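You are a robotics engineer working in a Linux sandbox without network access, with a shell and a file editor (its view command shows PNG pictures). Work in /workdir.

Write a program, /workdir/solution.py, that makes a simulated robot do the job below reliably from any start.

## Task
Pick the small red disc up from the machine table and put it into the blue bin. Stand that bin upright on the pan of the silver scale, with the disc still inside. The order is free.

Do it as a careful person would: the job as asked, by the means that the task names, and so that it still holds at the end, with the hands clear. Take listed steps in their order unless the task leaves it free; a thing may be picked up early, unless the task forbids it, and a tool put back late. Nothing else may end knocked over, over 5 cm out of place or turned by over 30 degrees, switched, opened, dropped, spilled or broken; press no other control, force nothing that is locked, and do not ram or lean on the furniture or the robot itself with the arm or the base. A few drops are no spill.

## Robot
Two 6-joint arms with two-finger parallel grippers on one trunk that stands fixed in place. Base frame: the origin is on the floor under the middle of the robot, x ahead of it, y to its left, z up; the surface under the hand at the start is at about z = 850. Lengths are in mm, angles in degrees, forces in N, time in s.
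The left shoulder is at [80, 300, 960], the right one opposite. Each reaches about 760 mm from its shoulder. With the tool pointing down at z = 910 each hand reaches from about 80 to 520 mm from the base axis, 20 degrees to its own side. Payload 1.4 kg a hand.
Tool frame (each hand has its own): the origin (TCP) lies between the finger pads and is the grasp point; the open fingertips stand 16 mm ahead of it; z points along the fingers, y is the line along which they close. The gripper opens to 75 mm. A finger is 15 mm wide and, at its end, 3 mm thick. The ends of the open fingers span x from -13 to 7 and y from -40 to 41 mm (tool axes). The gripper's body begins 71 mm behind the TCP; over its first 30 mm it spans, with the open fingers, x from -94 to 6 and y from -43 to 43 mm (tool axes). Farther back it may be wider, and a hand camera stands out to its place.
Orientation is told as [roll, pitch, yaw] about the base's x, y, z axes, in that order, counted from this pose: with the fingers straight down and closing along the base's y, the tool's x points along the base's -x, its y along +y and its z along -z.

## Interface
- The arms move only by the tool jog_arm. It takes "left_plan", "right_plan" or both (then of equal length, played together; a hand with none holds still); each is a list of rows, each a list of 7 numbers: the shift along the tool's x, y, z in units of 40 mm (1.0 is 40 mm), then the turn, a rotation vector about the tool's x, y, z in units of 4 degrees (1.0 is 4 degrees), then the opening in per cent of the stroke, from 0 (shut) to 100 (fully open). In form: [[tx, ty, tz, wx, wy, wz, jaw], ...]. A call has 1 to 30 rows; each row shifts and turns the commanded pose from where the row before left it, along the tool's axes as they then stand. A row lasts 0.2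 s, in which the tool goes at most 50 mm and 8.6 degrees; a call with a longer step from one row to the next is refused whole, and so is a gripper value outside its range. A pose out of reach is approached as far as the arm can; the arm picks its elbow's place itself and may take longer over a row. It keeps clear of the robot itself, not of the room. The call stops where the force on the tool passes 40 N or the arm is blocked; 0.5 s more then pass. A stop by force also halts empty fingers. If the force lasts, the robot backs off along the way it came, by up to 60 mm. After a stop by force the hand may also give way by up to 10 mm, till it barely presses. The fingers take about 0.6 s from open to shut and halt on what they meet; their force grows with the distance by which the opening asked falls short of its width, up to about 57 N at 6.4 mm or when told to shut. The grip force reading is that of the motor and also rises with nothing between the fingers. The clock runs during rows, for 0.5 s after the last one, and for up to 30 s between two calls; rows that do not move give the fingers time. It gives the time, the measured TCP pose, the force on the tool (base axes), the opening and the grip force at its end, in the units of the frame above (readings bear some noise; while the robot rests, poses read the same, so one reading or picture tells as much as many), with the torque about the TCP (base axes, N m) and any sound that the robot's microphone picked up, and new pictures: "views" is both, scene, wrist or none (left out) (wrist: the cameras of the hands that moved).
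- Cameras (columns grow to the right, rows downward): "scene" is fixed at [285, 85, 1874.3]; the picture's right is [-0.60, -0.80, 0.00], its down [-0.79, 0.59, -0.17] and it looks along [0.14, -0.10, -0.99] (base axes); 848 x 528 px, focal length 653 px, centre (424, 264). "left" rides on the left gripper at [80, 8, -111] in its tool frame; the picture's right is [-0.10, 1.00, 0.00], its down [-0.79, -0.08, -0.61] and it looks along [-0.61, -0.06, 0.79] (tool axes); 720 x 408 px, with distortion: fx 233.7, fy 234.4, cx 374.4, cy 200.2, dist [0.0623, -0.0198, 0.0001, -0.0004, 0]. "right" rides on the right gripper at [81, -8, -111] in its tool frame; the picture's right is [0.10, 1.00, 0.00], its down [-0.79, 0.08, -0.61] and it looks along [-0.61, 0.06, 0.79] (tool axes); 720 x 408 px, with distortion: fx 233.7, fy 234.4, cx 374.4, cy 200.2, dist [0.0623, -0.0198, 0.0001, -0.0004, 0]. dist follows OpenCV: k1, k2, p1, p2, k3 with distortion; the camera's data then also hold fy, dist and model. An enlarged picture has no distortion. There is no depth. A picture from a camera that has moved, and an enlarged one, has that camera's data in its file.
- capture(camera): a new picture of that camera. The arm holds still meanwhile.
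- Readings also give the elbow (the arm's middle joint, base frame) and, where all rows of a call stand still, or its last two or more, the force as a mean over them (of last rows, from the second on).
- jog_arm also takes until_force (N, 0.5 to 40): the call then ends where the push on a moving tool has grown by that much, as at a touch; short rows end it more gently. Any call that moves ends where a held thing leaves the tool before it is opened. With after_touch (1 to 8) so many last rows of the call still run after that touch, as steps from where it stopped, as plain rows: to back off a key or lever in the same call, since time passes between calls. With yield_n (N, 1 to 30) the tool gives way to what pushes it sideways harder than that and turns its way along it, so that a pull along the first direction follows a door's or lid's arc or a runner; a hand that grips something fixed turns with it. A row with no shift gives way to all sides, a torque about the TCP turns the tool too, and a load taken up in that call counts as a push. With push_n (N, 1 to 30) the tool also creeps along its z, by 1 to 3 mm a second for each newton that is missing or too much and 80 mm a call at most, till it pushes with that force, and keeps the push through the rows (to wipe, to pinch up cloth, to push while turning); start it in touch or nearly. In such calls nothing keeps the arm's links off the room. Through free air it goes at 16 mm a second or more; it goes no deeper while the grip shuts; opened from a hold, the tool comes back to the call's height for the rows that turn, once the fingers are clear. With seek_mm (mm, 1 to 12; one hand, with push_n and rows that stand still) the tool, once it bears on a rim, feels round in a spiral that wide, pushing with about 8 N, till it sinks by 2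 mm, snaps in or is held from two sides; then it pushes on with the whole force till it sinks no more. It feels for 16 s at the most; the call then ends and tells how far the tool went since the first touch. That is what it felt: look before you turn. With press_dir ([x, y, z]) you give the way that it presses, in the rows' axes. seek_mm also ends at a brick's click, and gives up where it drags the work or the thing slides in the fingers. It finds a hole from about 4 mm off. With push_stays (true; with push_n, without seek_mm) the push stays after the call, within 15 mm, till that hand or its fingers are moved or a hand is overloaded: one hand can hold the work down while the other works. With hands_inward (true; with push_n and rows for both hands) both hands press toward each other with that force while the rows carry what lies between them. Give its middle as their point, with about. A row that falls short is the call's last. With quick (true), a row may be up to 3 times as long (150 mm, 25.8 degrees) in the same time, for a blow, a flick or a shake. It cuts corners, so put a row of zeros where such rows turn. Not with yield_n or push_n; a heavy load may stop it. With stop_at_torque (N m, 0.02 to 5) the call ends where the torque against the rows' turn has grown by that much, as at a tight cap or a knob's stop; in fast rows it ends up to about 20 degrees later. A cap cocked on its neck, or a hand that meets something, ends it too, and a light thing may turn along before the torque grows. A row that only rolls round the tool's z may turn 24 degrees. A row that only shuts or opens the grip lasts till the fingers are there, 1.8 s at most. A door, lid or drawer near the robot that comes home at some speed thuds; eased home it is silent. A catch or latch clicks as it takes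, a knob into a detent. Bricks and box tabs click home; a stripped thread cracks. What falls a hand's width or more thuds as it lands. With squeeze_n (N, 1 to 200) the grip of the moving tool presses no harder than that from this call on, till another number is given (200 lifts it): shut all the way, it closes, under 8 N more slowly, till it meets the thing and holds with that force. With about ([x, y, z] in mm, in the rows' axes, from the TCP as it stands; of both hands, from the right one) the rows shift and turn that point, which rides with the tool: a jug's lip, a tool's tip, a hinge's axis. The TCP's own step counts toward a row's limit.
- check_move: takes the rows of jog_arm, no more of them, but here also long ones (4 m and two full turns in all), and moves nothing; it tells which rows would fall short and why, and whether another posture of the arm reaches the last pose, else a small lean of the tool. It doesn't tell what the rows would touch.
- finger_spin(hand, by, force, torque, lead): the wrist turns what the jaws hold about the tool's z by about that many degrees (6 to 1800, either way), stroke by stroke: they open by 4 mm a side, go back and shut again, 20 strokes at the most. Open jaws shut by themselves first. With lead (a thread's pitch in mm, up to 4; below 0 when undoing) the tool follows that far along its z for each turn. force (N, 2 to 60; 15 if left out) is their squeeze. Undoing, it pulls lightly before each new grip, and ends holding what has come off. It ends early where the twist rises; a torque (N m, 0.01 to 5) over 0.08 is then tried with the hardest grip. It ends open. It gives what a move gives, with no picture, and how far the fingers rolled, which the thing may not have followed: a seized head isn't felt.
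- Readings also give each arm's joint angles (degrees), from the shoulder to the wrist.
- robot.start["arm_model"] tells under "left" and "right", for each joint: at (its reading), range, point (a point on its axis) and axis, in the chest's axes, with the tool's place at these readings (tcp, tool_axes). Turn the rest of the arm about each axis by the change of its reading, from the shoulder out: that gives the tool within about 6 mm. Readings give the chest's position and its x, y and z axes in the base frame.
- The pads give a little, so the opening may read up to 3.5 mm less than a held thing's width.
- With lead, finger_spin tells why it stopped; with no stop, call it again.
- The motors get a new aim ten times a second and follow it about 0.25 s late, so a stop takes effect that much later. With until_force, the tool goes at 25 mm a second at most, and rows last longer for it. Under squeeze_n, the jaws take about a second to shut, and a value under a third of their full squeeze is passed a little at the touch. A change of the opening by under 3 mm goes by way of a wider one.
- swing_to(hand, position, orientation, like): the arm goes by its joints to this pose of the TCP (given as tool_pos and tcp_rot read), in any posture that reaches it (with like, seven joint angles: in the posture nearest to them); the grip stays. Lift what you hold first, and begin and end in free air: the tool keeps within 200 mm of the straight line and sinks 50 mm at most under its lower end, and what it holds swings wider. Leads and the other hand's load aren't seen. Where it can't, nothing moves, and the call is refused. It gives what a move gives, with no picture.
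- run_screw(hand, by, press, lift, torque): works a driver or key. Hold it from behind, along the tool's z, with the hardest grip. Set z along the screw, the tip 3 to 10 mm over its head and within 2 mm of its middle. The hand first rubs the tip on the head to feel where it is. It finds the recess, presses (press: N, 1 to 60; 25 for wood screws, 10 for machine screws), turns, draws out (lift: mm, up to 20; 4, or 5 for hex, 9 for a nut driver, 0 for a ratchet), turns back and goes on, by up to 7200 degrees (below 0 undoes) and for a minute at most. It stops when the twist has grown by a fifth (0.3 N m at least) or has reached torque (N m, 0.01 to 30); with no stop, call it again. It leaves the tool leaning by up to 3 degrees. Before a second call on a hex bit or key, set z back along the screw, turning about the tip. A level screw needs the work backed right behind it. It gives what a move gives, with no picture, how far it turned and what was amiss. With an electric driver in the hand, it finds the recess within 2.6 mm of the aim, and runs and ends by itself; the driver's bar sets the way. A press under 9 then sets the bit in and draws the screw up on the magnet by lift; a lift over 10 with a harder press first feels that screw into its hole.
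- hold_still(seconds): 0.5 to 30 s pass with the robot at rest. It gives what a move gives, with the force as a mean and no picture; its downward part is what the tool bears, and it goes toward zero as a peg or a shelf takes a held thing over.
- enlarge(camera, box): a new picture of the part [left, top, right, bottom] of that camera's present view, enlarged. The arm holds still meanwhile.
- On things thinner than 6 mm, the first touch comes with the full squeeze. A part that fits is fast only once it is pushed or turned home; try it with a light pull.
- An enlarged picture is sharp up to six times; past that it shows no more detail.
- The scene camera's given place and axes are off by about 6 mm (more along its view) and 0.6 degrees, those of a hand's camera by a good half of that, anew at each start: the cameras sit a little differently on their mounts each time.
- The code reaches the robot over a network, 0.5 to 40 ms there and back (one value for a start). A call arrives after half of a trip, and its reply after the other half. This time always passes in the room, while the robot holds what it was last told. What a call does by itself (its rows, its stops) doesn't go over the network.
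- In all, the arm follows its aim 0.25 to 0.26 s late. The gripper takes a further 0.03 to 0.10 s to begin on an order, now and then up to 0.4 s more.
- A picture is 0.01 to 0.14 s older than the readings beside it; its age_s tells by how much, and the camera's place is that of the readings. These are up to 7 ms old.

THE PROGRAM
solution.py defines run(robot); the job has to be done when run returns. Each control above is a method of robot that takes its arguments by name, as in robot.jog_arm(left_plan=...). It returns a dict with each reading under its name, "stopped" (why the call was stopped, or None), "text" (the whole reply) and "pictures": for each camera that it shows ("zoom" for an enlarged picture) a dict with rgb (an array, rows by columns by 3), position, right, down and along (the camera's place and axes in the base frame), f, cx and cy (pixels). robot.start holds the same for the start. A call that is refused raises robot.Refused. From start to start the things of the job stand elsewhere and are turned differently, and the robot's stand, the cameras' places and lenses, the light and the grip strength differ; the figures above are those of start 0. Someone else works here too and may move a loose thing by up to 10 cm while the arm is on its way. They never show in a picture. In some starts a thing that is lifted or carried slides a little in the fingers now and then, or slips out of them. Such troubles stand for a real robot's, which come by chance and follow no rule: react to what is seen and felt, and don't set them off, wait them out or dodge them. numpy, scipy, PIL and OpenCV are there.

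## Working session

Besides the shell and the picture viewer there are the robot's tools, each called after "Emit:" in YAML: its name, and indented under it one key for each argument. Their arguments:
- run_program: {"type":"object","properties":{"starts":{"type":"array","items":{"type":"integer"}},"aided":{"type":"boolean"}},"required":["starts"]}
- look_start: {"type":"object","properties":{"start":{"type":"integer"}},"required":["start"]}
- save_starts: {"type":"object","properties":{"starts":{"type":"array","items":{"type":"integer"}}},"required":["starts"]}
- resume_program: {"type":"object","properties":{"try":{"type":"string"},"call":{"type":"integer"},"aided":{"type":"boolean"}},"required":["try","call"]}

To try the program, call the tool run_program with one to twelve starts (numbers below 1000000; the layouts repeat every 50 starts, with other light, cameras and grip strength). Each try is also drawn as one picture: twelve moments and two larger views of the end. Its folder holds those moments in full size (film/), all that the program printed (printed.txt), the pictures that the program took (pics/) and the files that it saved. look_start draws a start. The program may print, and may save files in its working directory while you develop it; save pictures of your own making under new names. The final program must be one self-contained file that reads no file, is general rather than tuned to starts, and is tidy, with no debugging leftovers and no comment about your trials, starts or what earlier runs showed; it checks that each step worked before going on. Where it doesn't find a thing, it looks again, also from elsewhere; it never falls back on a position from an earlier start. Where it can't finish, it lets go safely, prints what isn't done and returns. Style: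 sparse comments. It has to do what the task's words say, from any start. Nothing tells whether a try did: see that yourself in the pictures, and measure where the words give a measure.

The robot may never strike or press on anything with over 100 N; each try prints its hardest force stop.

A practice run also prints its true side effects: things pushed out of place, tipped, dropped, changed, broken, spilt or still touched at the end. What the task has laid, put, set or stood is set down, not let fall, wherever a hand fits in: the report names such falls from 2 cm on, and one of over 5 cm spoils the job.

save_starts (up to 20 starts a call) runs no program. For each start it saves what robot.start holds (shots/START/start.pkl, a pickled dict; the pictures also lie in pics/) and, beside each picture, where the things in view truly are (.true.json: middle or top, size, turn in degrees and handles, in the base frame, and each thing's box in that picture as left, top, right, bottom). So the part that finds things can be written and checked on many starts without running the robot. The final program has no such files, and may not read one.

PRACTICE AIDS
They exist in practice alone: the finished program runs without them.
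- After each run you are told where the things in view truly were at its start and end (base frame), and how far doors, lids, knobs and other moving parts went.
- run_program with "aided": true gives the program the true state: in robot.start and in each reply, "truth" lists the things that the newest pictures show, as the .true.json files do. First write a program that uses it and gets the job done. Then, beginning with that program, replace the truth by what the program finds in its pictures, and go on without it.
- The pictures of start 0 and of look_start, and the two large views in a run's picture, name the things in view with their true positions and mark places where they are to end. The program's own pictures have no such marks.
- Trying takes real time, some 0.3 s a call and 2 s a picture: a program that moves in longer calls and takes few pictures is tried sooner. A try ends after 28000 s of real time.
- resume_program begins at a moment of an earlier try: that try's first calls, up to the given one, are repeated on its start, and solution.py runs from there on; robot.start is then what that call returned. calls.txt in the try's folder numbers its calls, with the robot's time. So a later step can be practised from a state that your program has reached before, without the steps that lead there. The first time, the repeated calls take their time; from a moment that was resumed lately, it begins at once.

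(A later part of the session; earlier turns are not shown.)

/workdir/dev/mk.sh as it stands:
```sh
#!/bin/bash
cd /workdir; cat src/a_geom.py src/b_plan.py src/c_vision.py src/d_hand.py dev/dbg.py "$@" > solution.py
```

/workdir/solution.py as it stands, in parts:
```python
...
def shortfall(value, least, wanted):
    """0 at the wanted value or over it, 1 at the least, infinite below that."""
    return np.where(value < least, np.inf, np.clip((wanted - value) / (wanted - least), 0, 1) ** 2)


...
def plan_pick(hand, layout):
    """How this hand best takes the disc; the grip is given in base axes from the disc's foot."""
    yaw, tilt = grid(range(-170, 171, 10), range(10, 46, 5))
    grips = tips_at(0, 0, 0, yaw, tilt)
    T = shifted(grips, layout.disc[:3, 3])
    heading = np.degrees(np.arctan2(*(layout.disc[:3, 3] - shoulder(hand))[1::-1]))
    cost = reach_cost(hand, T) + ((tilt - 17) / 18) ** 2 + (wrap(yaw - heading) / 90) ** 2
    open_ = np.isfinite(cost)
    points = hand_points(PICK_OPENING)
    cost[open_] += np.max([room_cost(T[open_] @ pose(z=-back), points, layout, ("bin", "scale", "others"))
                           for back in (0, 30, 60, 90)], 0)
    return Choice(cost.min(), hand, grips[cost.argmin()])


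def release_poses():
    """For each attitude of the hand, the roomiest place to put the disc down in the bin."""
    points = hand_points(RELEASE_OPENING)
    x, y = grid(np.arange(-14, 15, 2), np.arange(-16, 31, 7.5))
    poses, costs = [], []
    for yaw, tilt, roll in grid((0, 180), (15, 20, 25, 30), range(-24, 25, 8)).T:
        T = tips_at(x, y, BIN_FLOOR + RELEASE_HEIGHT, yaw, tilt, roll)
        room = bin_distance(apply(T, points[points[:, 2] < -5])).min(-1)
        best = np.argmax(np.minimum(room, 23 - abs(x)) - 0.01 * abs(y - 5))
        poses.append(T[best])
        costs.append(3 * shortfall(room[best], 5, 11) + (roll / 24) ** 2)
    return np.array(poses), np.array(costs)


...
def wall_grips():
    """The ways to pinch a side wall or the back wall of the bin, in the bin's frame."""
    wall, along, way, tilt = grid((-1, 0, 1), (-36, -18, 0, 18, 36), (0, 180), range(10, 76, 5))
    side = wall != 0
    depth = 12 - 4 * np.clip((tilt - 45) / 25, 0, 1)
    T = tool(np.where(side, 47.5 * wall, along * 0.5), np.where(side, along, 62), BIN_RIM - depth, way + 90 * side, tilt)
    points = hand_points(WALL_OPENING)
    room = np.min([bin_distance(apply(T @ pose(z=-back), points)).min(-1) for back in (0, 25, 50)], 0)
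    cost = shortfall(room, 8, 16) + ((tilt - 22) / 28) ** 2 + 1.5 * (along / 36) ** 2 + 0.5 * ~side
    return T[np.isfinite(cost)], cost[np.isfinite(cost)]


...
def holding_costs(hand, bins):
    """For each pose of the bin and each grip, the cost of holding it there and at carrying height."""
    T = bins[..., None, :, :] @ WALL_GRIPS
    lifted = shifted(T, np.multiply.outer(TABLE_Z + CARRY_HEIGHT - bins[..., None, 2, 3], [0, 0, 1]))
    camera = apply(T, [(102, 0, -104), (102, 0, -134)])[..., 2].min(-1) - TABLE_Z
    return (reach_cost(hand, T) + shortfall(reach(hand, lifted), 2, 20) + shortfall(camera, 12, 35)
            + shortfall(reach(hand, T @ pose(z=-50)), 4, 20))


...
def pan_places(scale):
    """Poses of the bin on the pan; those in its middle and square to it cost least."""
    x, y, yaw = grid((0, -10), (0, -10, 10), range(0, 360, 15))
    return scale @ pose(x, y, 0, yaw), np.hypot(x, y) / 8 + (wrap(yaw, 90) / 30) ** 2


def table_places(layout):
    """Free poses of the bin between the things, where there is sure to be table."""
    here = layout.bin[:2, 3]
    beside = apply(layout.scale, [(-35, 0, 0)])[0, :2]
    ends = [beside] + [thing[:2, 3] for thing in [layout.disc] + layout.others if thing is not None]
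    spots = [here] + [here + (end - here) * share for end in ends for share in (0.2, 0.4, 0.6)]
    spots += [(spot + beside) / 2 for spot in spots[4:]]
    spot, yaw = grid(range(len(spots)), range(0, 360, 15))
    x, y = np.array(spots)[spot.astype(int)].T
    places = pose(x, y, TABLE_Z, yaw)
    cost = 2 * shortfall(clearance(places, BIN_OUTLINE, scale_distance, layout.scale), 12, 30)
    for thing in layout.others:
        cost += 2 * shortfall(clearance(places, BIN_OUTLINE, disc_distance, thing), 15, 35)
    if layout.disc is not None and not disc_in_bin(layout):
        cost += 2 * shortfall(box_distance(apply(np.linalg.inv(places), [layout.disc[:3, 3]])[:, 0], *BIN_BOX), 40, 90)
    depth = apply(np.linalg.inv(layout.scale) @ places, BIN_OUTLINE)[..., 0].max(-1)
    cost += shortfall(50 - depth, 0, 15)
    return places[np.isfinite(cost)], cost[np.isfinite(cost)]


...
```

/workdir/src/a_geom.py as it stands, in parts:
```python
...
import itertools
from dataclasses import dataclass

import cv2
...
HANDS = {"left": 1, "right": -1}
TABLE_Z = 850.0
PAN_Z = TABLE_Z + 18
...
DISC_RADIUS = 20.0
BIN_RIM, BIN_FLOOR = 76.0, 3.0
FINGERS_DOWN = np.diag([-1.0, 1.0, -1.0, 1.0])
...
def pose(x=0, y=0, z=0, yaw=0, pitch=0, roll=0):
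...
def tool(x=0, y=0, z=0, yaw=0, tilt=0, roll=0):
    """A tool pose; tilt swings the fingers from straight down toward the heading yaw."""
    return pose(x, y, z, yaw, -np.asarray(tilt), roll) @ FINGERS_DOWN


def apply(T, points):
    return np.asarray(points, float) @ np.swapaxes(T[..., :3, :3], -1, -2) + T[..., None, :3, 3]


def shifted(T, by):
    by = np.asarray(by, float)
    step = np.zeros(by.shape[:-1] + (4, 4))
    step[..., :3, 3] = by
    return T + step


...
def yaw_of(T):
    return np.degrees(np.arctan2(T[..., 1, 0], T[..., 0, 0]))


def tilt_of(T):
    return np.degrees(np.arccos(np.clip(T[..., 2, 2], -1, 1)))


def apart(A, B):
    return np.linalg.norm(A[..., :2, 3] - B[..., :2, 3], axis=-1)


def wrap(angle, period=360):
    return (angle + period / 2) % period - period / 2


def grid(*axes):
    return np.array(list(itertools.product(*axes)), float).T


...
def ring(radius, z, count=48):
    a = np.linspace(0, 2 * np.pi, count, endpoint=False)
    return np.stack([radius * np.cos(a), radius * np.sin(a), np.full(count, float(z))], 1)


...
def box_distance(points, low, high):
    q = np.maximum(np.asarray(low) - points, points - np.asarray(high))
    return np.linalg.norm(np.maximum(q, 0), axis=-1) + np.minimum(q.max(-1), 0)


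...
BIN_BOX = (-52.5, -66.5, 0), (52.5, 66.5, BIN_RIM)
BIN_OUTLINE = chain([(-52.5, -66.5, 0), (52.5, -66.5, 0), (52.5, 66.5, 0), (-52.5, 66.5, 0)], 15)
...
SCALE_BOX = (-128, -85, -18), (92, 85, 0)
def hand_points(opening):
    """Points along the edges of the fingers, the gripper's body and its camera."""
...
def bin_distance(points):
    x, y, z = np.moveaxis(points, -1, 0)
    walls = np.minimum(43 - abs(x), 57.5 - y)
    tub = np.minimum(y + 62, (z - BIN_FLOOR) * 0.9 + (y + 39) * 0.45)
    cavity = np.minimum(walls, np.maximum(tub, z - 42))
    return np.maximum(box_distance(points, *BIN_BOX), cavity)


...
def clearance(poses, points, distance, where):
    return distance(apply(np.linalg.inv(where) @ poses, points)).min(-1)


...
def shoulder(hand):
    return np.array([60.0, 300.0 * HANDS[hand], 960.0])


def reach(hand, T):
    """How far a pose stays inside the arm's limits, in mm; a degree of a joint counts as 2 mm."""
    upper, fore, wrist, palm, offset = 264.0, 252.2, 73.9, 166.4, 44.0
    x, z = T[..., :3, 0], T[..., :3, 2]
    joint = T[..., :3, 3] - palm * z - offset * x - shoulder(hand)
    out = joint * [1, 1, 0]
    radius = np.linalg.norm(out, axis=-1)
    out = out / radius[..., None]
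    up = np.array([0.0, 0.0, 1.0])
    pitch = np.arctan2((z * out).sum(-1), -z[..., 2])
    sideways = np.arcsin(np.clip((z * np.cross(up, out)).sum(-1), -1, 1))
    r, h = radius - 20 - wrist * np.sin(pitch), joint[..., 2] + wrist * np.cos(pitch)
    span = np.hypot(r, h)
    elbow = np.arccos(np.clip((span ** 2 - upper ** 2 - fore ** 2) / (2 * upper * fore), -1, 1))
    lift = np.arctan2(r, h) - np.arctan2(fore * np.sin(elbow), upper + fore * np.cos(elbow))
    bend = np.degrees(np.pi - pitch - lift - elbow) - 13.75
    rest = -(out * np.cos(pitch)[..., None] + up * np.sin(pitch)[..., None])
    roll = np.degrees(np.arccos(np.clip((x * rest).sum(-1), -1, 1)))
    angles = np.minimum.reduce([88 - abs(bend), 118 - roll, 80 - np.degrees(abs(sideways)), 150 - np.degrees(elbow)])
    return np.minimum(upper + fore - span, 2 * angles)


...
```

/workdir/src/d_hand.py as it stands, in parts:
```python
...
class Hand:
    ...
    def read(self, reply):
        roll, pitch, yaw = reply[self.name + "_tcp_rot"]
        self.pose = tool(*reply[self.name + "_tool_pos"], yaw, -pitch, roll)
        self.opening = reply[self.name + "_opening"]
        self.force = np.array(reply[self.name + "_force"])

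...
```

View /tmp/m1.png

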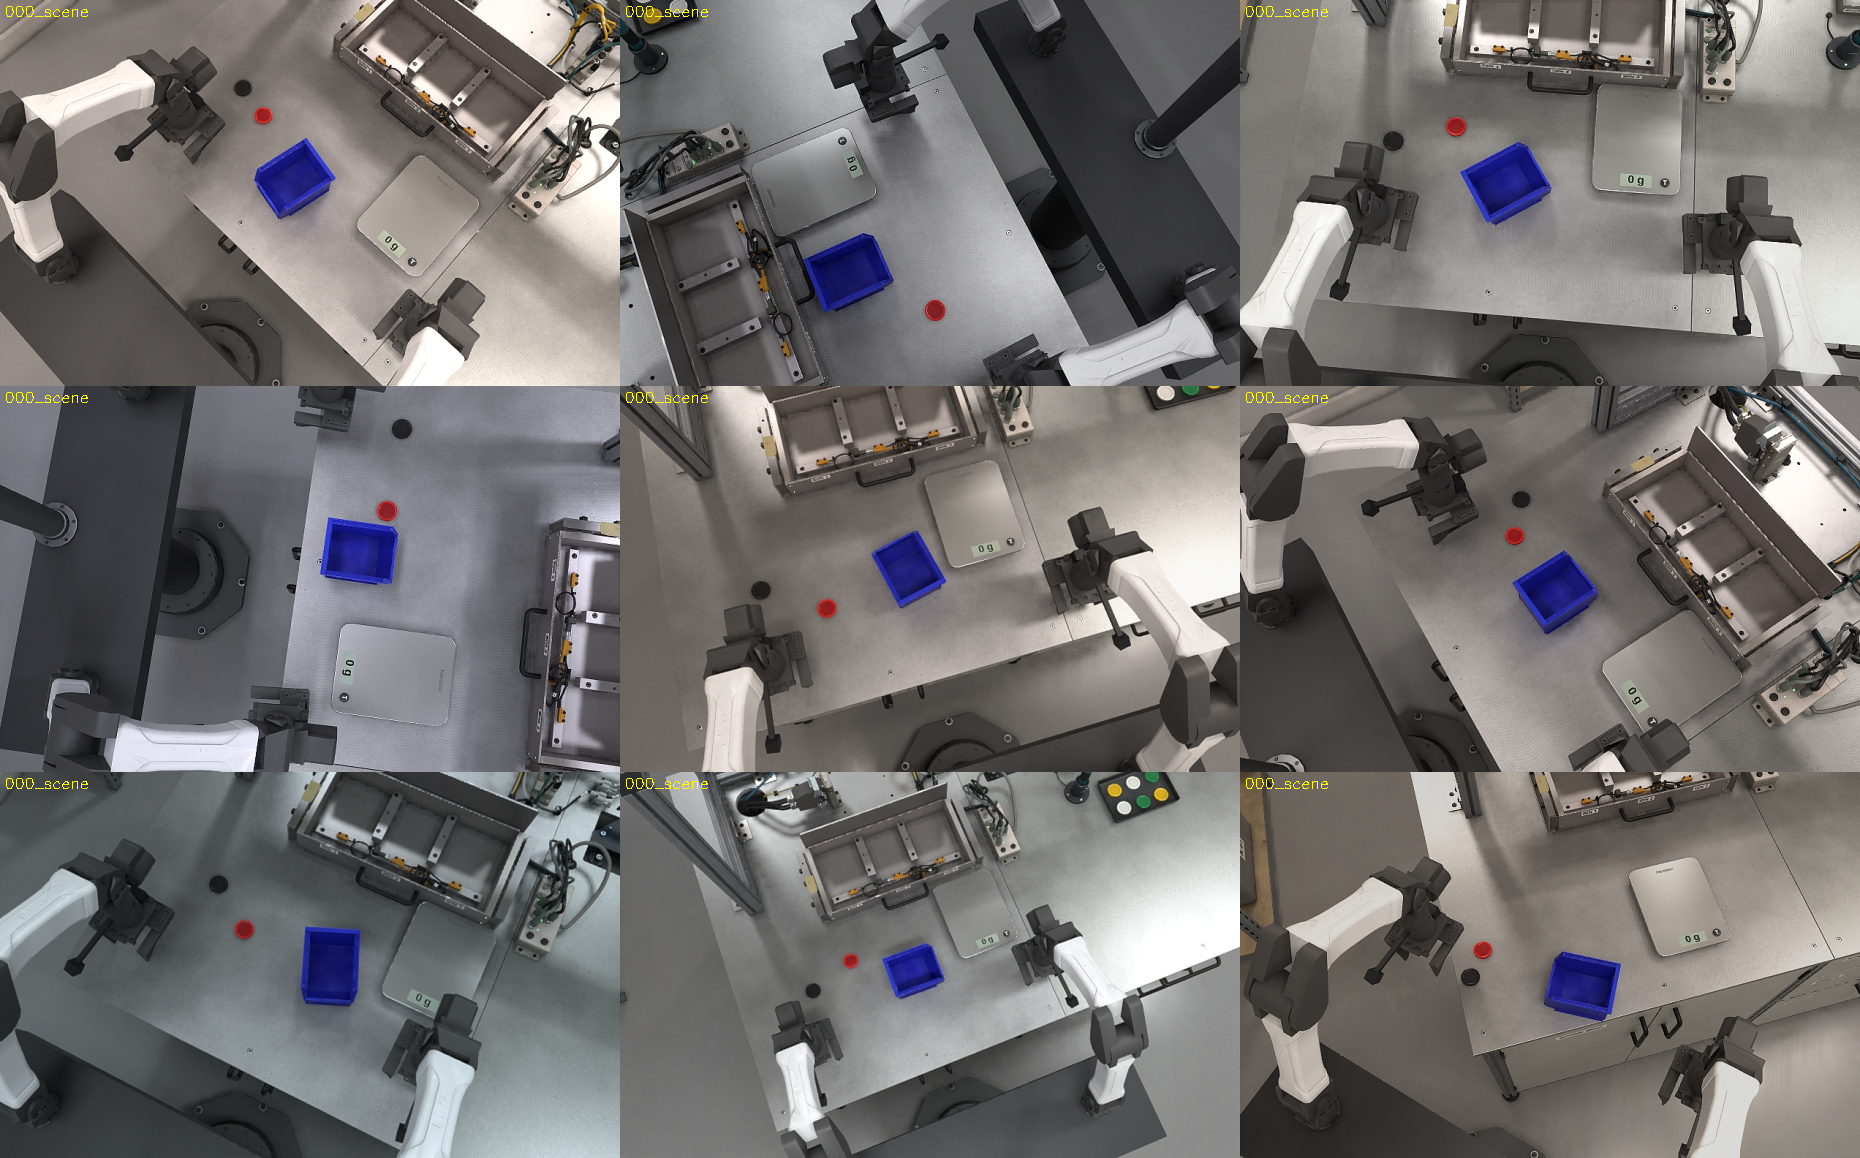

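```bash
cd /workdir; cp -r src src_v0; cat > src/b_plan.py <<'E'


# ---------------------------------------------------------------- planning
# Every choice is the cheapest of many candidates; an impossible one costs infinity.

PICK_OPENING, RELEASE_OPENING, WALL_OPENING = 68.0, 48.0, 56.0
RELEASE_HEIGHT = 5.0
CARRY_HEIGHT = 42.0
FREE_DEPTH = 50.0  # the machine begins this far behind the middle of the pan


@dataclass
class Layout:
    bin: np.ndarray = None
    scale: np.ndarray = None
    disc: np.ndarray = None
    others: tuple = ()

    def disc_in_bin(self):
        x, y, _ = apply(np.linalg.inv(self.bin), [self.disc[:3, 3]])[0]
        return abs(x) < 45 and -64 < y < 59

    def bin_on_pan(self, slack=24):
        return apart(self.bin, self.scale) < slack and tilt_of(self.bin) < 6


@dataclass
class Choice:
    cost: float = np.inf
    hand: "Hand" = None
    grip: np.ndarray = None
    goal: np.ndarray = None


def cheapest(choices):
    return min(choices, key=lambda choice: choice.cost, default=Choice())


def shortfall(value, least, wanted):
    """0 at the wanted value or over it, 1 at the least, infinite below that."""
    return np.where(value < least, np.inf, np.clip((wanted - value) / (wanted - least), 0, 1) ** 2)


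def reach_cost(hand, T):
    return 4 * shortfall(hand.reach(T), 6, 35)


def tips_at(x, y, z, yaw, tilt, roll=0):
    """Tool poses that pinch the disc at x, y with the fingertips' lowest corner at height z."""
    T = tool(0, 0, 0, yaw, tilt, roll)
    corners = apply(T, grid((7, -6), (-23, 23), (16,)).T)
    slope = np.tan(np.radians(tilt))
    ahead = (np.minimum(13, 4 / slope) - 4 * slope) / 2 + 1
    pinch = apply(T, [(7, 0, 16)])[..., 0, :] + pose(yaw=yaw)[..., :3, 0] * ahead[..., None]
    return shifted(T, np.stack(np.broadcast_arrays(x - pinch[..., 0], y - pinch[..., 1], z - corners[..., 2].min(-1)), -1))


def room_cost(T, points, layout):
    """The cost of coming close to the table with the camera, or to another thing with any part."""
    cost = shortfall(apply(T, points[points[:, 0] > 60])[..., 2].min(-1) - TABLE_Z, 14, 35)
    near = [(bin_distance, layout.bin, 9, 30), (scale_distance, layout.scale, 6, 20)]
    for distance, where, least, wanted in near + [(disc_distance, other, 5, 18) for other in layout.others]:
        cost = cost + 2 * shortfall(clearance(T, points, distance, where), least, wanted)
    return cost


def plan_pick(hand, layout):
    """How this hand best takes the disc; the grip is given in base axes from the disc's foot."""
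    yaw, tilt = grid(range(-170, 171, 10), range(10, 46, 5))
    grips = tips_at(0, 0, 0, yaw, tilt)
    T = shifted(grips, layout.disc[:3, 3])
    cost = reach_cost(hand, T) + ((tilt - 14) / 16) ** 2 + (wrap(yaw - heading(hand.name, layout.disc)) / 90) ** 2
    within = np.isfinite(cost)
    points = hand_points(PICK_OPENING)
    cost[within] += np.max([room_cost(T[within] @ pose(z=-back), points, layout) for back in (0, 30, 60, 90)], 0)
    return Choice(cost.min(), hand, grips[cost.argmin()])


def release_poses():
    """For each attitude of the hand, the roomiest place to put the disc down in the bin."""
    points = hand_points(RELEASE_OPENING)
    x, y = grid(np.arange(-14, 15, 2), np.arange(-16, 31, 7.5))
    poses, costs = [], []
    for yaw, tilt, roll in grid((0, 180), (15, 20, 25, 30), range(-24, 25, 8)).T:
        T = tips_at(x, y, BIN_FLOOR + RELEASE_HEIGHT, yaw, tilt, roll)
        room = bin_distance(apply(T, points[points[:, 2] < -5])).min(-1)
        best = np.argmax(np.minimum(room, 23 - abs(x)) - 0.01 * abs(y - 5))
        poses.append(T[best])
        costs.append(3 * shortfall(room[best], 5, 11) + (roll / 24) ** 2)
    return np.array(poses), np.array(costs)


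RELEASES, RELEASE_COSTS = release_poses()


def release_costs(hand, bins):
    T = bins[..., None, :, :] @ RELEASES
    return RELEASE_COSTS + reach_cost(hand, T) + shortfall(hand.reach(shifted(T, [0, 0, 40])), 0, 20)


def plan_release(hand, bin_pose):
    cost = release_costs(hand, bin_pose)
    return Choice(cost.min(), hand, RELEASES[cost.argmin()])


def plan_disc(hands, layout):
    """Picking the disc and putting it into the bin; the goal is the release in the bin's frame."""
    choices = []
    for hand in hands:
        release = plan_release(hand, layout.bin)
        if np.isfinite(release.cost):
            pick = plan_pick(hand, layout)
            choices.append(Choice(pick.cost + release.cost, hand, pick.grip, release.grip))
    return cheapest(choices)


def wall_grips():
    """The ways to pinch a side wall or the back wall of the bin, in the bin's frame."""
    wall, along, way, tilt = grid((-1, 0, 1), (-36, -18, 0, 18, 36), (0, 180), range(10, 76, 5))
    side = wall != 0
    depth = 12 - 4 * np.clip((tilt - 45) / 25, 0, 1)
    T = tool(np.where(side, 47.5 * wall, along * 0.5), np.where(side, along, 62), BIN_RIM - depth, way + 90 * side, tilt)
    points = hand_points(WALL_OPENING)
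    room = np.min([bin_distance(apply(T @ pose(z=-back), points)).min(-1) for back in (0, 25, 50)], 0)
    cost = shortfall(room, 8, 16) + ((tilt - 22) / 28) ** 2 + 1.5 * (along / 36) ** 2 + 0.5 * ~side
    return T[np.isfinite(cost)], cost[np.isfinite(cost)]


WALL_GRIPS, WALL_GRIP_COSTS = wall_grips()


def holding_costs(hand, bins):
    """For each pose of the bin and each grip, the cost of holding it there and at carrying height."""
    T = bins[..., None, :, :] @ WALL_GRIPS
    lifted = shifted(T, np.multiply.outer(TABLE_Z + CARRY_HEIGHT - bins[..., None, 2, 3], [0, 0, 1]))
    camera = apply(T, [(102, 0, -104), (102, 0, -134)])[..., 2].min(-1) - TABLE_Z
    return (reach_cost(hand, T) + shortfall(hand.reach(lifted), 2, 20) + shortfall(camera, 12, 35)
            + shortfall(hand.reach(T @ pose(z=-50)), 4, 20))


def plan_carries(hands, starts, goals, goal_costs):
    """For each start, the best way to carry the bin from there to one of the goals."""
    best = [Choice() for _ in starts]
    for hand in hands:
        taking = holding_costs(hand, starts) + WALL_GRIP_COSTS
        leaving = holding_costs(hand, goals) + goal_costs[:, None]
        for i, start in enumerate(starts):
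            cost = taking[i] + leaving + (wrap(yaw_of(goals) - yaw_of(start))[:, None] / 110) ** 2
            if cost.size and cost.min() < best[i].cost:
                goal, grip = np.unravel_index(cost.argmin(), cost.shape)
                best[i] = Choice(cost.min(), hand, WALL_GRIPS[grip], goals[goal])
    return best


def pan_places(scale):
    """Poses of the bin on the pan; those in its middle and square to it cost least."""
    nearer, side, yaw = grid((0, 9, 18), (-1, 1), range(0, 360, 15))
    way = np.array([shoulder("left"), shoulder("right")])[(side < 0).astype(int)] - scale[:3, 3]
    way = way * [1, 1, 0] / np.linalg.norm(way[:, :2], axis=1, keepdims=True)
    return shifted(scale @ pose(yaw=yaw), way * nearer[:, None]), (nearer / 9) ** 2 + (wrap(yaw, 90) / 30) ** 2


def table_places(layout):
    """Free poses of the bin between the things, where there is sure to be table."""
    to_scale = np.linalg.inv(layout.scale)
    here = to_scale @ layout.bin
    taken = np.vstack([apply(here, BIN_OUTLINE), apply(to_scale @ layout.disc, ring(DISC_RADIUS, 0)), SCALE_BOX])
    dx, dy, yaw = grid(range(-140, 141, 35), range(-140, 141, 35), range(0, 360, 15))
    places = pose(here[0, 3] + dx, here[1, 3] + dy, TABLE_Z - PAN_Z, yaw)
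    outlines = apply(places, BIN_OUTLINE)[..., :2]
    inside = np.minimum(outlines - taken[:, :2].min(0), taken[:, :2].max(0) - outlines).min((1, 2))
    cost = shortfall(inside, -20, 5) + shortfall(FREE_DEPTH - outlines[..., 0].max(1), 0, 20) + np.hypot(dx, dy) / 150
    places = layout.scale @ places
    cost += 2 * shortfall(clearance(places, BIN_OUTLINE, scale_distance, layout.scale), 15, 35)
    for thing in [*layout.others] + [layout.disc] * (not layout.disc_in_bin()):
        cost += 2 * shortfall(box_distance(apply(np.linalg.inv(places), [thing[:3, 3]])[:, 0], *BIN_BOX), 40, 70)
    return places[np.isfinite(cost)], cost[np.isfinite(cost)]


def plan_next(hands, layout):
    """The next step, as "disc" or "bin" and how; the bin is set down on the way where that makes the rest easier."""
    pans, pan_costs = pan_places(layout.scale)
    direct = plan_carries(hands, layout.bin[None], pans, pan_costs)[0]
    if layout.disc_in_bin():
        step, total = ("bin", direct), direct.cost
    else:
        step = "disc", plan_disc(hands, layout)
        total = step[1].cost + (0 if layout.bin_on_pan() else min(direct.cost, 25))
    extra_step = 4.0
    if total < 2 * extra_step:
        return step

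    places, costs = table_places(layout)
    costs += [min(choice.cost, 25) for choice in plan_carries(hands, places, pans, pan_costs)]
    if layout.disc_in_bin():
        staged = plan_carries(hands, layout.bin[None], places[costs < 25], costs[costs < 25])[0]
    else:
        places, costs = np.vstack([places, pans]), np.r_[costs, pan_costs - extra_step / 2]
        bare = replace(layout, bin=pose(z=-1000))
        hoped = np.min([plan_pick(hand, bare).cost + release_costs(hand, places).min(-1) for hand in hands], 0)
        for _ in range(25):
            staged = plan_carries(hands, layout.bin[None], places, costs + hoped)[0]
            if not np.isfinite(staged.cost):
                break
            same = (places == staged.goal).all((1, 2))
            exact = plan_disc(hands, replace(layout, bin=staged.goal)).cost
            if exact <= hoped[same].min() + 0.3:
                break
            hoped[same] = exact
        else:
            staged = Choice()
    log("   direct %.1f staged %.1f" % (total, staged.cost))
    return ("bin", staged) if staged.cost + extra_step < total else step
E
python - <<'E'
s=open('src/a_geom.py').read()
s=s.replace("from dataclasses import dataclass\n","from dataclasses import dataclass, replace\n")
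s=s.replace('''def reach(hand, T):''','''def heading(hand, T):
    x, y, _ = T[:3, 3] - shoulder(hand)
    return np.degrees(np.arctan2(y, x))


def reach(hand, T):''')
open('src/a_geom.py','w').write(s)
E
cat > dev/t_plan.py <<'E'
import time; t0=time.time()
exec(open('src/a_geom.py').read()+open('src/b_plan.py').read())
import json,sys
log=print
class Stub:
    def __init__(s,name,offset=(0,0,0)): s.name=name; s.offset=np.array(offset,float)
    def reach(s,T): return reach(s.name,shifted(T,s.offset))
def ang(T):
    r=Rotation.from_matrix((T@FINGERS_DOWN)[:3,:3]).as_euler('xyz',degrees=True); return f"y{r[2]:.0f} t{-r[1]:.0f} r{r[0]:.0f}"
def layout(s):
    d={x['name']:x for x in json.load(open(f'shots/{s}/pics/000_scene.true.json'))['things']}
    P=lambda n:pose(*d[n]['centre'][:2],850,d[n]['yaw'] if n=='blue bin' else 0)
    p=d['parts scale pan']
    return Layout(P('blue bin'),pose(*p['top'],p['yaw']+90),P('red disc'),[P('black disc')])
def sim(s,off=(0,0,0)):
    import io,contextlib
    H=[Stub(n,off) for n in HANDS]
    L=layout(s); out=[]; t0=time.time()
    for i in range(6):
        if L.disc_in_bin() and L.bin_on_pan(): break
        b=io.StringIO()
        with contextlib.redirect_stdout(b): what,c=plan_next(H,L)
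        if b.getvalue(): out.append(b.getvalue().strip())
        if not np.isfinite(c.cost): out.append('STUCK'); break
        if what=='disc':
            out.append(f"disc {c.hand.name[0]} {ang(c.grip)} -> {ang(L.bin@c.goal)} m{c.hand.reach(L.bin@c.goal):.0f}"); L.disc=L.bin@pose(z=3)
        else:
            inside=L.disc_in_bin()
            out.append(f"bin {c.hand.name[0]} {ang(L.bin@c.grip)} {np.round(c.grip[:2,3]).astype(int)} d{apart(L.bin,c.goal):.0f} turn{wrap(yaw_of(c.goal)-yaw_of(L.bin)):.0f} m{c.hand.reach(c.goal@c.grip):.0f} {'PAN%.0f'%apart(c.goal,L.scale) if c.goal[2,3]>860 else ''}"); L.bin=c.goal
            if inside: L.disc=L.bin@pose(z=3)
    return f'{s} {time.time()-t0:.1f}s '+' | '.join(out)
if __name__=='__main__':
    from multiprocessing import Pool
    from functools import partial
    off=eval(sys.argv[1]) if len(sys.argv)>1 else (0,0,0)
    for r in Pool(4).map(partial(sim,off=off),range(40)): print(r)
E
nproc; OMP_NUM_THREADS=1 python dev/t_plan.py
```

```text
2
0 4.0s direct inf staged 1.1 | bin l y-67 t30 r-0 [-48   0] d35 turn-23 m53  | disc l y-10 t15 r0 -> y0 t30 r0 m34 | bin r y90 t20 r0 [-48   0] d210 turn-15 m49 PAN0
1 3.3s direct 10.6 staged 1.0 | bin l y-39 t30 r0 [48  0] d0 turn54 m60  | disc l y10 t15 r-0 -> y-75 t30 r0 m31 | bin r y15 t30 r0 [-48   0] d205 turn-15 m34 PAN0
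2 0.9s disc l y60 t10 r0 -> y-101 t30 r0 m49 | bin r y-11 t45 r0 [48  0] d263 turn11 m109 PAN0
3 1.1s disc l y-20 t35 r-0 -> y-1 t30 r-8 m30 | bin r y89 t45 r0 [-48   0] d243 turn-89 m33 PAN0
4 1.1s disc r y50 t20 r0 -> y-3 t30 r-0 m57 | bin r y87 t20 r0 [48  0] d224 turn-12 m46 PAN0
5 8.2s direct 26.5 staged 25.8 | disc l y-10 t15 r0 -> y17 t30 r-8 m29 | direct inf staged inf | STUCK
6 0.9s disc r y-20 t25 r0 -> y-11 t30 r0 m105 | bin r y79 t25 r0 [-48   0] d193 turn-4 m37 PAN0
7 0.9s disc l y-10 t20 r0 -> y-103 t30 r0 m30 | bin r y-13 t45 r0 [48  0] d275 turn13 m37 PAN0
8 1.3s disc r y50 t15 r0 -> y-32 t30 r8 m30 | bin r y58 t25 r0 [48  0] d267 turn17 m45 PAN0
9 1.1s disc l y-10 t15 r0 -> y28 t30 r-8 m27 | bin r y28 t40 r0 [ 0 62] d253 turn-28 m70 PAN0
10 4.3s direct inf staged 1.9 | bin l y-5 t40 r-0 [48  0] d78 turn20 m101  | disc l y-10 t15 r0 -> y-75 t30 r0 m39 | bin r y15 t35 r0 [-48   0] d220 turn-15 m38 PAN0
11 1.0s disc l y0 t15 r0 -> y-83 t30 r0 m69 | bin r y7 t25 r0 [-48   0] d215 turn-7 m45 PAN0
12 1.1s disc l y-10 t20 r0 -> y35 t30 r-8 m33 | bin r y35 t35 r-0 [ 0 62] d236 turn-35 m92 PAN0
13 7.0s direct inf staged 7.6 | bin l y-0 t50 r0 [-48 -18] d70 turn15 m73  | disc l y-70 t20 r0 -> y-75 t30 r16 m21 | bin r y15 t45 r0 [48  0] d227 turn-15 m41 PAN0
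14 1.1s disc l y-10 t15 r0 -> y30 t30 r0 m69 | bin r y30 t25 r0 [ 0 62] d204 turn-30 m85 PAN0
15 1.2s disc l y-70 t25 r0 -> y-61 t30 r0 m77 | bin r y29 t30 r-0 [48  0] d254 turn-29 m35 PAN0
16 1.1s disc l y-50 t30 r0 -> y1 t30 r-0 m72 | bin r y1 t35 r0 [ 0 62] d317 turn-1 m46 PAN0
17 1.2s disc l y-10 t15 r0 -> y-74 t30 r0 m41 | bin r y16 t45 r0 [48  0] d244 turn-16 m118 PAN0
18 0.9s disc r y40 t40 r-0 -> y-5 t30 r0 m97 | bin r y-5 t20 r0 [ 0 62] d186 turn5 m53 PAN0
19 0.9s disc l y-20 t35 r-0 -> y34 t30 r0 m29 | bin r y34 t45 r-0 [ 0 62] d277 turn-19 m26 PAN0
20 1.1s disc l y-20 t15 r0 -> y32 t25 r-16 m42 | bin r y-58 t20 r0 [48  0] d224 turn-17 m44 PAN0
21 1.3s disc l y-40 t15 r0 -> y36 t30 r-8 m31 | bin r y36 t35 r0 [ 0 62] d231 turn-36 m119 PAN0
22 1.3s disc l y0 t15 r0 -> y-74 t30 r16 m26 | bin r y16 t45 r0 [48  0] d208 turn-16 m127 PAN0
23 1.2s disc l y-10 t15 r0 -> y-11 t30 r0 m71 | bin r y-11 t40 r-0 [ 0 62] d201 turn11 m47 PAN0
24 4.3s direct inf staged 2.3 | bin l y-54 t35 r-0 [ 0 62] d70 turn24 m78  | disc l y-50 t20 r0 -> y-30 t30 r-0 m67 | bin r y60 t35 r0 [48  0] d209 turn15 m63 PAN0
25 1.1s disc r y40 t45 r0 -> y-68 t25 r16 m42 | bin r y22 t45 r0 [48  0] d229 turn-22 m41 PAN0
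26 3.3s direct inf staged 8.7 | bin r y-0 t50 r0 [48  0] d35 turn90 m62  | disc l y-50 t30 r0 -> y-0 t30 r-16 m35 | bin r y90 t45 r0 [48  0] d212 turn-75 m38 PAN0
27 1.4s disc l y80 t10 r0 -> y-88 t30 r0 m85 | bin r y2 t20 r-0 [-48   0] d263 turn-2 m78 PAN0
28 1.3s disc l y0 t15 r0 -> y51 t30 r0 m85 | bin l y-39 t35 r0 [-48   0] d248 turn39 m41 PAN0
29 1.3s disc l y0 t15 r0 -> y-87 t30 r-0 m75 | bin r y3 t20 r-0 [48  0] d176 turn-3 m59 PAN0
30 1.2s disc l y-10 t15 r0 -> y12 t30 r0 m109 | bin r y102 t25 r0 [48  0] d242 turn-27 m33 PAN0
31 1.1s disc r y50 t45 r0 -> y51 t30 r0 m43 | bin r y-39 t40 r-0 [-48   0] d219 turn39 m65 PAN0
32 1.1s disc r y-30 t40 r-0 -> y17 t30 r-0 m75 | bin r y17 t25 r0 [ 0 62] d186 turn-17 m46 PAN0
33 6.7s direct inf staged 3.9 | bin l y13 t40 r-0 [48  0] d35 turn17 m45  | disc l y20 t15 r-0 -> y-60 t30 r8 m25 | bin r y30 t50 r0 [-48   0] d234 turn-30 m43 PAN0
34 0.6s disc l y-30 t30 r-0 -> y-136 t25 r16 m58 | bin r y-46 t20 r0 [48  0] d246 turn46 m68 PAN0
35 0.6s disc l y-10 t15 r0 -> y-87 t30 r8 m17 | bin r y3 t45 r0 [-48   0] d269 turn-3 m39 PAN0
36 1.2s disc l y-30 t35 r0 -> y-42 t30 r0 m79 | bin r y48 t35 r0 [-48   0] d249 turn-48 m42 PAN0
37 1.0s disc l y-10 t15 r0 -> y-18 t30 r0 m30 | bin r y72 t20 r0 [-48   0] d229 turn18 m44 PAN0
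38 0.7s disc r y30 t40 r0 -> y76 t20 r-8 m31 | bin r y-14 t30 r-0 [-48   0] d235 turn14 m49 PAN0
39 1.1s disc r y0 t30 r0 -> y-4 t30 r0 m85 | bin r y-4 t20 r-0 [ 0 62] d294 turn4 m41 PAN0
```

```bash
cd /workdir; cat > /tmp/s5.py <<'E'
exec(open('dev/t_plan.py').read().split("if __name__")[0])
np.set_printoptions(suppress=True,precision=1,linewidth=170)
L=layout(5); print(L.bin[:3,3],yaw_of(L.bin),L.scale[:3,3],yaw_of(L.scale),L.disc[:3,3])
pans,pc=pan_places(L.scale)
for h in [Stub(n) for n in HANDS]:
    T=pans[:,None]@WALL_GRIPS
    m=h.reach(T); ml=h.reach(shifted(T,[0,0,24])); c=holding_costs(h,pans)
    for k in np.argsort(-m.ravel())[:400:20]:
        i,j=np.unravel_index(k,m.shape)
        cam=apply(T[i,j],[(102,0,-104),(102,0,-134)])[:,2].min()-850
        print(h.name,'m %.0f lifted %.0f'%(m[i,j],ml[i,j]),'off %.0f'%apart(pans[i],L.scale),ang(T[i,j]),WALL_GRIPS[j][:3,3],'cam %.0f'%cam,'cost %.1f'%c[i,j], 'on table cam %.0f'%(cam-18))
E
python /tmp/s5.py
```

```text
[516. -15. 850.] -163.0 [812. -93. 868.] 45.00000000000001 [497. 216. 850.]
left m -38 lifted -42 off 18 y-15 t75 r-0 [-47.5 -36.   68. ] cam 14 cost inf on table cam -4
left m -55 lifted -59 off 18 y-60 t75 r-0 [ 47.5 -36.   68. ] cam 14 cost inf on table cam -4
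left m -61 lifted -64 off 0 y-30 t75 r0 [ 47.5 -36.   68. ] cam 14 cost inf on table cam -4
left m -66 lifted -69 off 18 y-30 t75 r0 [-47.5 -18.   68. ] cam 14 cost inf on table cam -4
left m -69 lifted -73 off 18 y-60 t75 r-0 [ 47.5 -18.   68. ] cam 14 cost inf on table cam -4
left m -73 lifted -77 off 0 y-15 t75 r-0 [-47.5 -18.   68. ] cam 14 cost inf on table cam -4
left m -77 lifted -81 off 9 y-45 t70 r0 [ 47.5 -18.   68. ] cam 26 cost inf on table cam 8
left m -79 lifted -84 off 9 y-15 t70 r0 [-47.5 -18.   68. ] cam 26 cost inf on table cam 8
left m -83 lifted -88 off 0 y-15 t65 r0 [-47.5 -36.   67.2] cam 37 cost inf on table cam 19
left m -86 lifted -90 off 9 y-15 t70 r0 [ 47.5 -36.   68. ] cam 26 cost inf on table cam 8
left m -88 lifted -92 off 0 y15 t75 r0 [-47.5 -36.   68. ] cam 14 cost inf on table cam -4
left m -91 lifted -95 off 0 y-30 t70 r0 [ 47.5 -18.   68. ] cam 26 cost inf on table cam 8
left m -93 lifted -98 off 9 y-45 t65 r0 [ 47.5 -18.   67.2] cam 37 cost inf on table cam 19
left m -96 lifted -101 off 9 y-0 t65 r0 [-47.5 -18.   67.2] cam 37 cost inf on table cam 19
left m -99 lifted -104 off 0 y-15 t60 r0 [-47.5 -36.   66.4] cam 48 cost inf on table cam 30
left m -100 lifted -106 off 9 y-60 t65 r0 [ 47.5 -18.   67.2] cam 37 cost inf on table cam 19
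left m -103 lifted -109 off 18 y15 t65 r0 [-47.5 -36.   67.2] cam 37 cost inf on table cam 19
left m -105 lifted -110 off 0 y-0 t60 r0 [-47.5 -36.   66.4] cam 48 cost inf on table cam 30
left m -108 lifted -113 off 18 y-15 t65 r0 [ 47.5 -18.   67.2] cam 37 cost inf on table cam 19
left m -109 lifted -114 off 9 y-45 t65 r0 [-47.5 -36.   67.2] cam 37 cost inf on table cam 19
right m 30 lifted 25 off 18 y30 t75 r0 [-47.5 -36.   68. ] cam 14 cost 0.9 on table cam -4
right m 13 lifted 8 off 18 y30 t75 r0 [-47.5 -18.   68. ] cam 14 cost 3.6 on table cam -4
right m 7 lifted 2 off 9 y-15 t75 r-0 [ 47.5 -36.   68. ] cam 14 cost 5.6 on table cam -4
right m 2 lifted -4 off 18 y-0 t65 r0 [ 47.5 -36.   67.2] cam 37 cost inf on table cam 19
right m -2 lifted -7 off 9 y45 t70 r0 [-47.5 -36.   68. ] cam 26 cost inf on table cam 8
right m -6 lifted -10 off 9 y15 t75 r0 [ 47.5 -18.   68. ] cam 14 cost inf on table cam -4
right m -9 lifted -15 off 9 y30 t65 r0 [-47.5 -36.   67.2] cam 37 cost inf on table cam 19
right m -13 lifted -17 off 0 y45 t75 r-0 [-47.5 -18.   68. ] cam 14 cost inf on table cam -4
right m -16 lifted -21 off 0 y-0 t65 r0 [ 47.5 -36.   67.2] cam 37 cost inf on table cam 19
right m -18 lifted -23 off 9 y45 t70 r0 [-47.5 -18.   68. ] cam 26 cost inf on table cam 8
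right m -22 lifted -28 off 18 y45 t65 r-0 [-47.5 -18.   67.2] cam 37 cost inf on table cam 19
right m -24 lifted -31 off 18 y-15 t60 r0 [ 47.5 -36.   66.4] cam 48 cost inf on table cam 30
right m -26 lifted -32 off 9 y30 t65 r0 [-47.5 -18.   67.2] cam 37 cost inf on table cam 19
right m -30 lifted -34 off 9 y-30 t75 r0 [ 47.5 -18.   68. ] cam 14 cost inf on table cam -4
right m -32 lifted -37 off 18 y-0 t70 r0 [-47.5 -18.   68. ] cam 26 cost inf on table cam 8
right m -33 lifted -38 off 0 y-0 t70 r0 [-47.5 -36.   68. ] cam 26 cost inf on table cam 8
right m -37 lifted -41 off 0 y60 t75 r0 [-47.5 -18.   68. ] cam 14 cost inf on table cam -4
right m -39 lifted -45 off 0 y15 t60 r0 [ 47.5 -36.   66.4] cam 48 cost inf on table cam 30
right m -40 lifted -47 off 18 y15 t55 r-0 [-47.5 -36.   65.6] cam 60 cost inf on table cam 42
right m -42 lifted -46 off 18 y-15 t75 r-0 [-47.5 -36.   68. ] cam 14 cost inf on table cam -4
```

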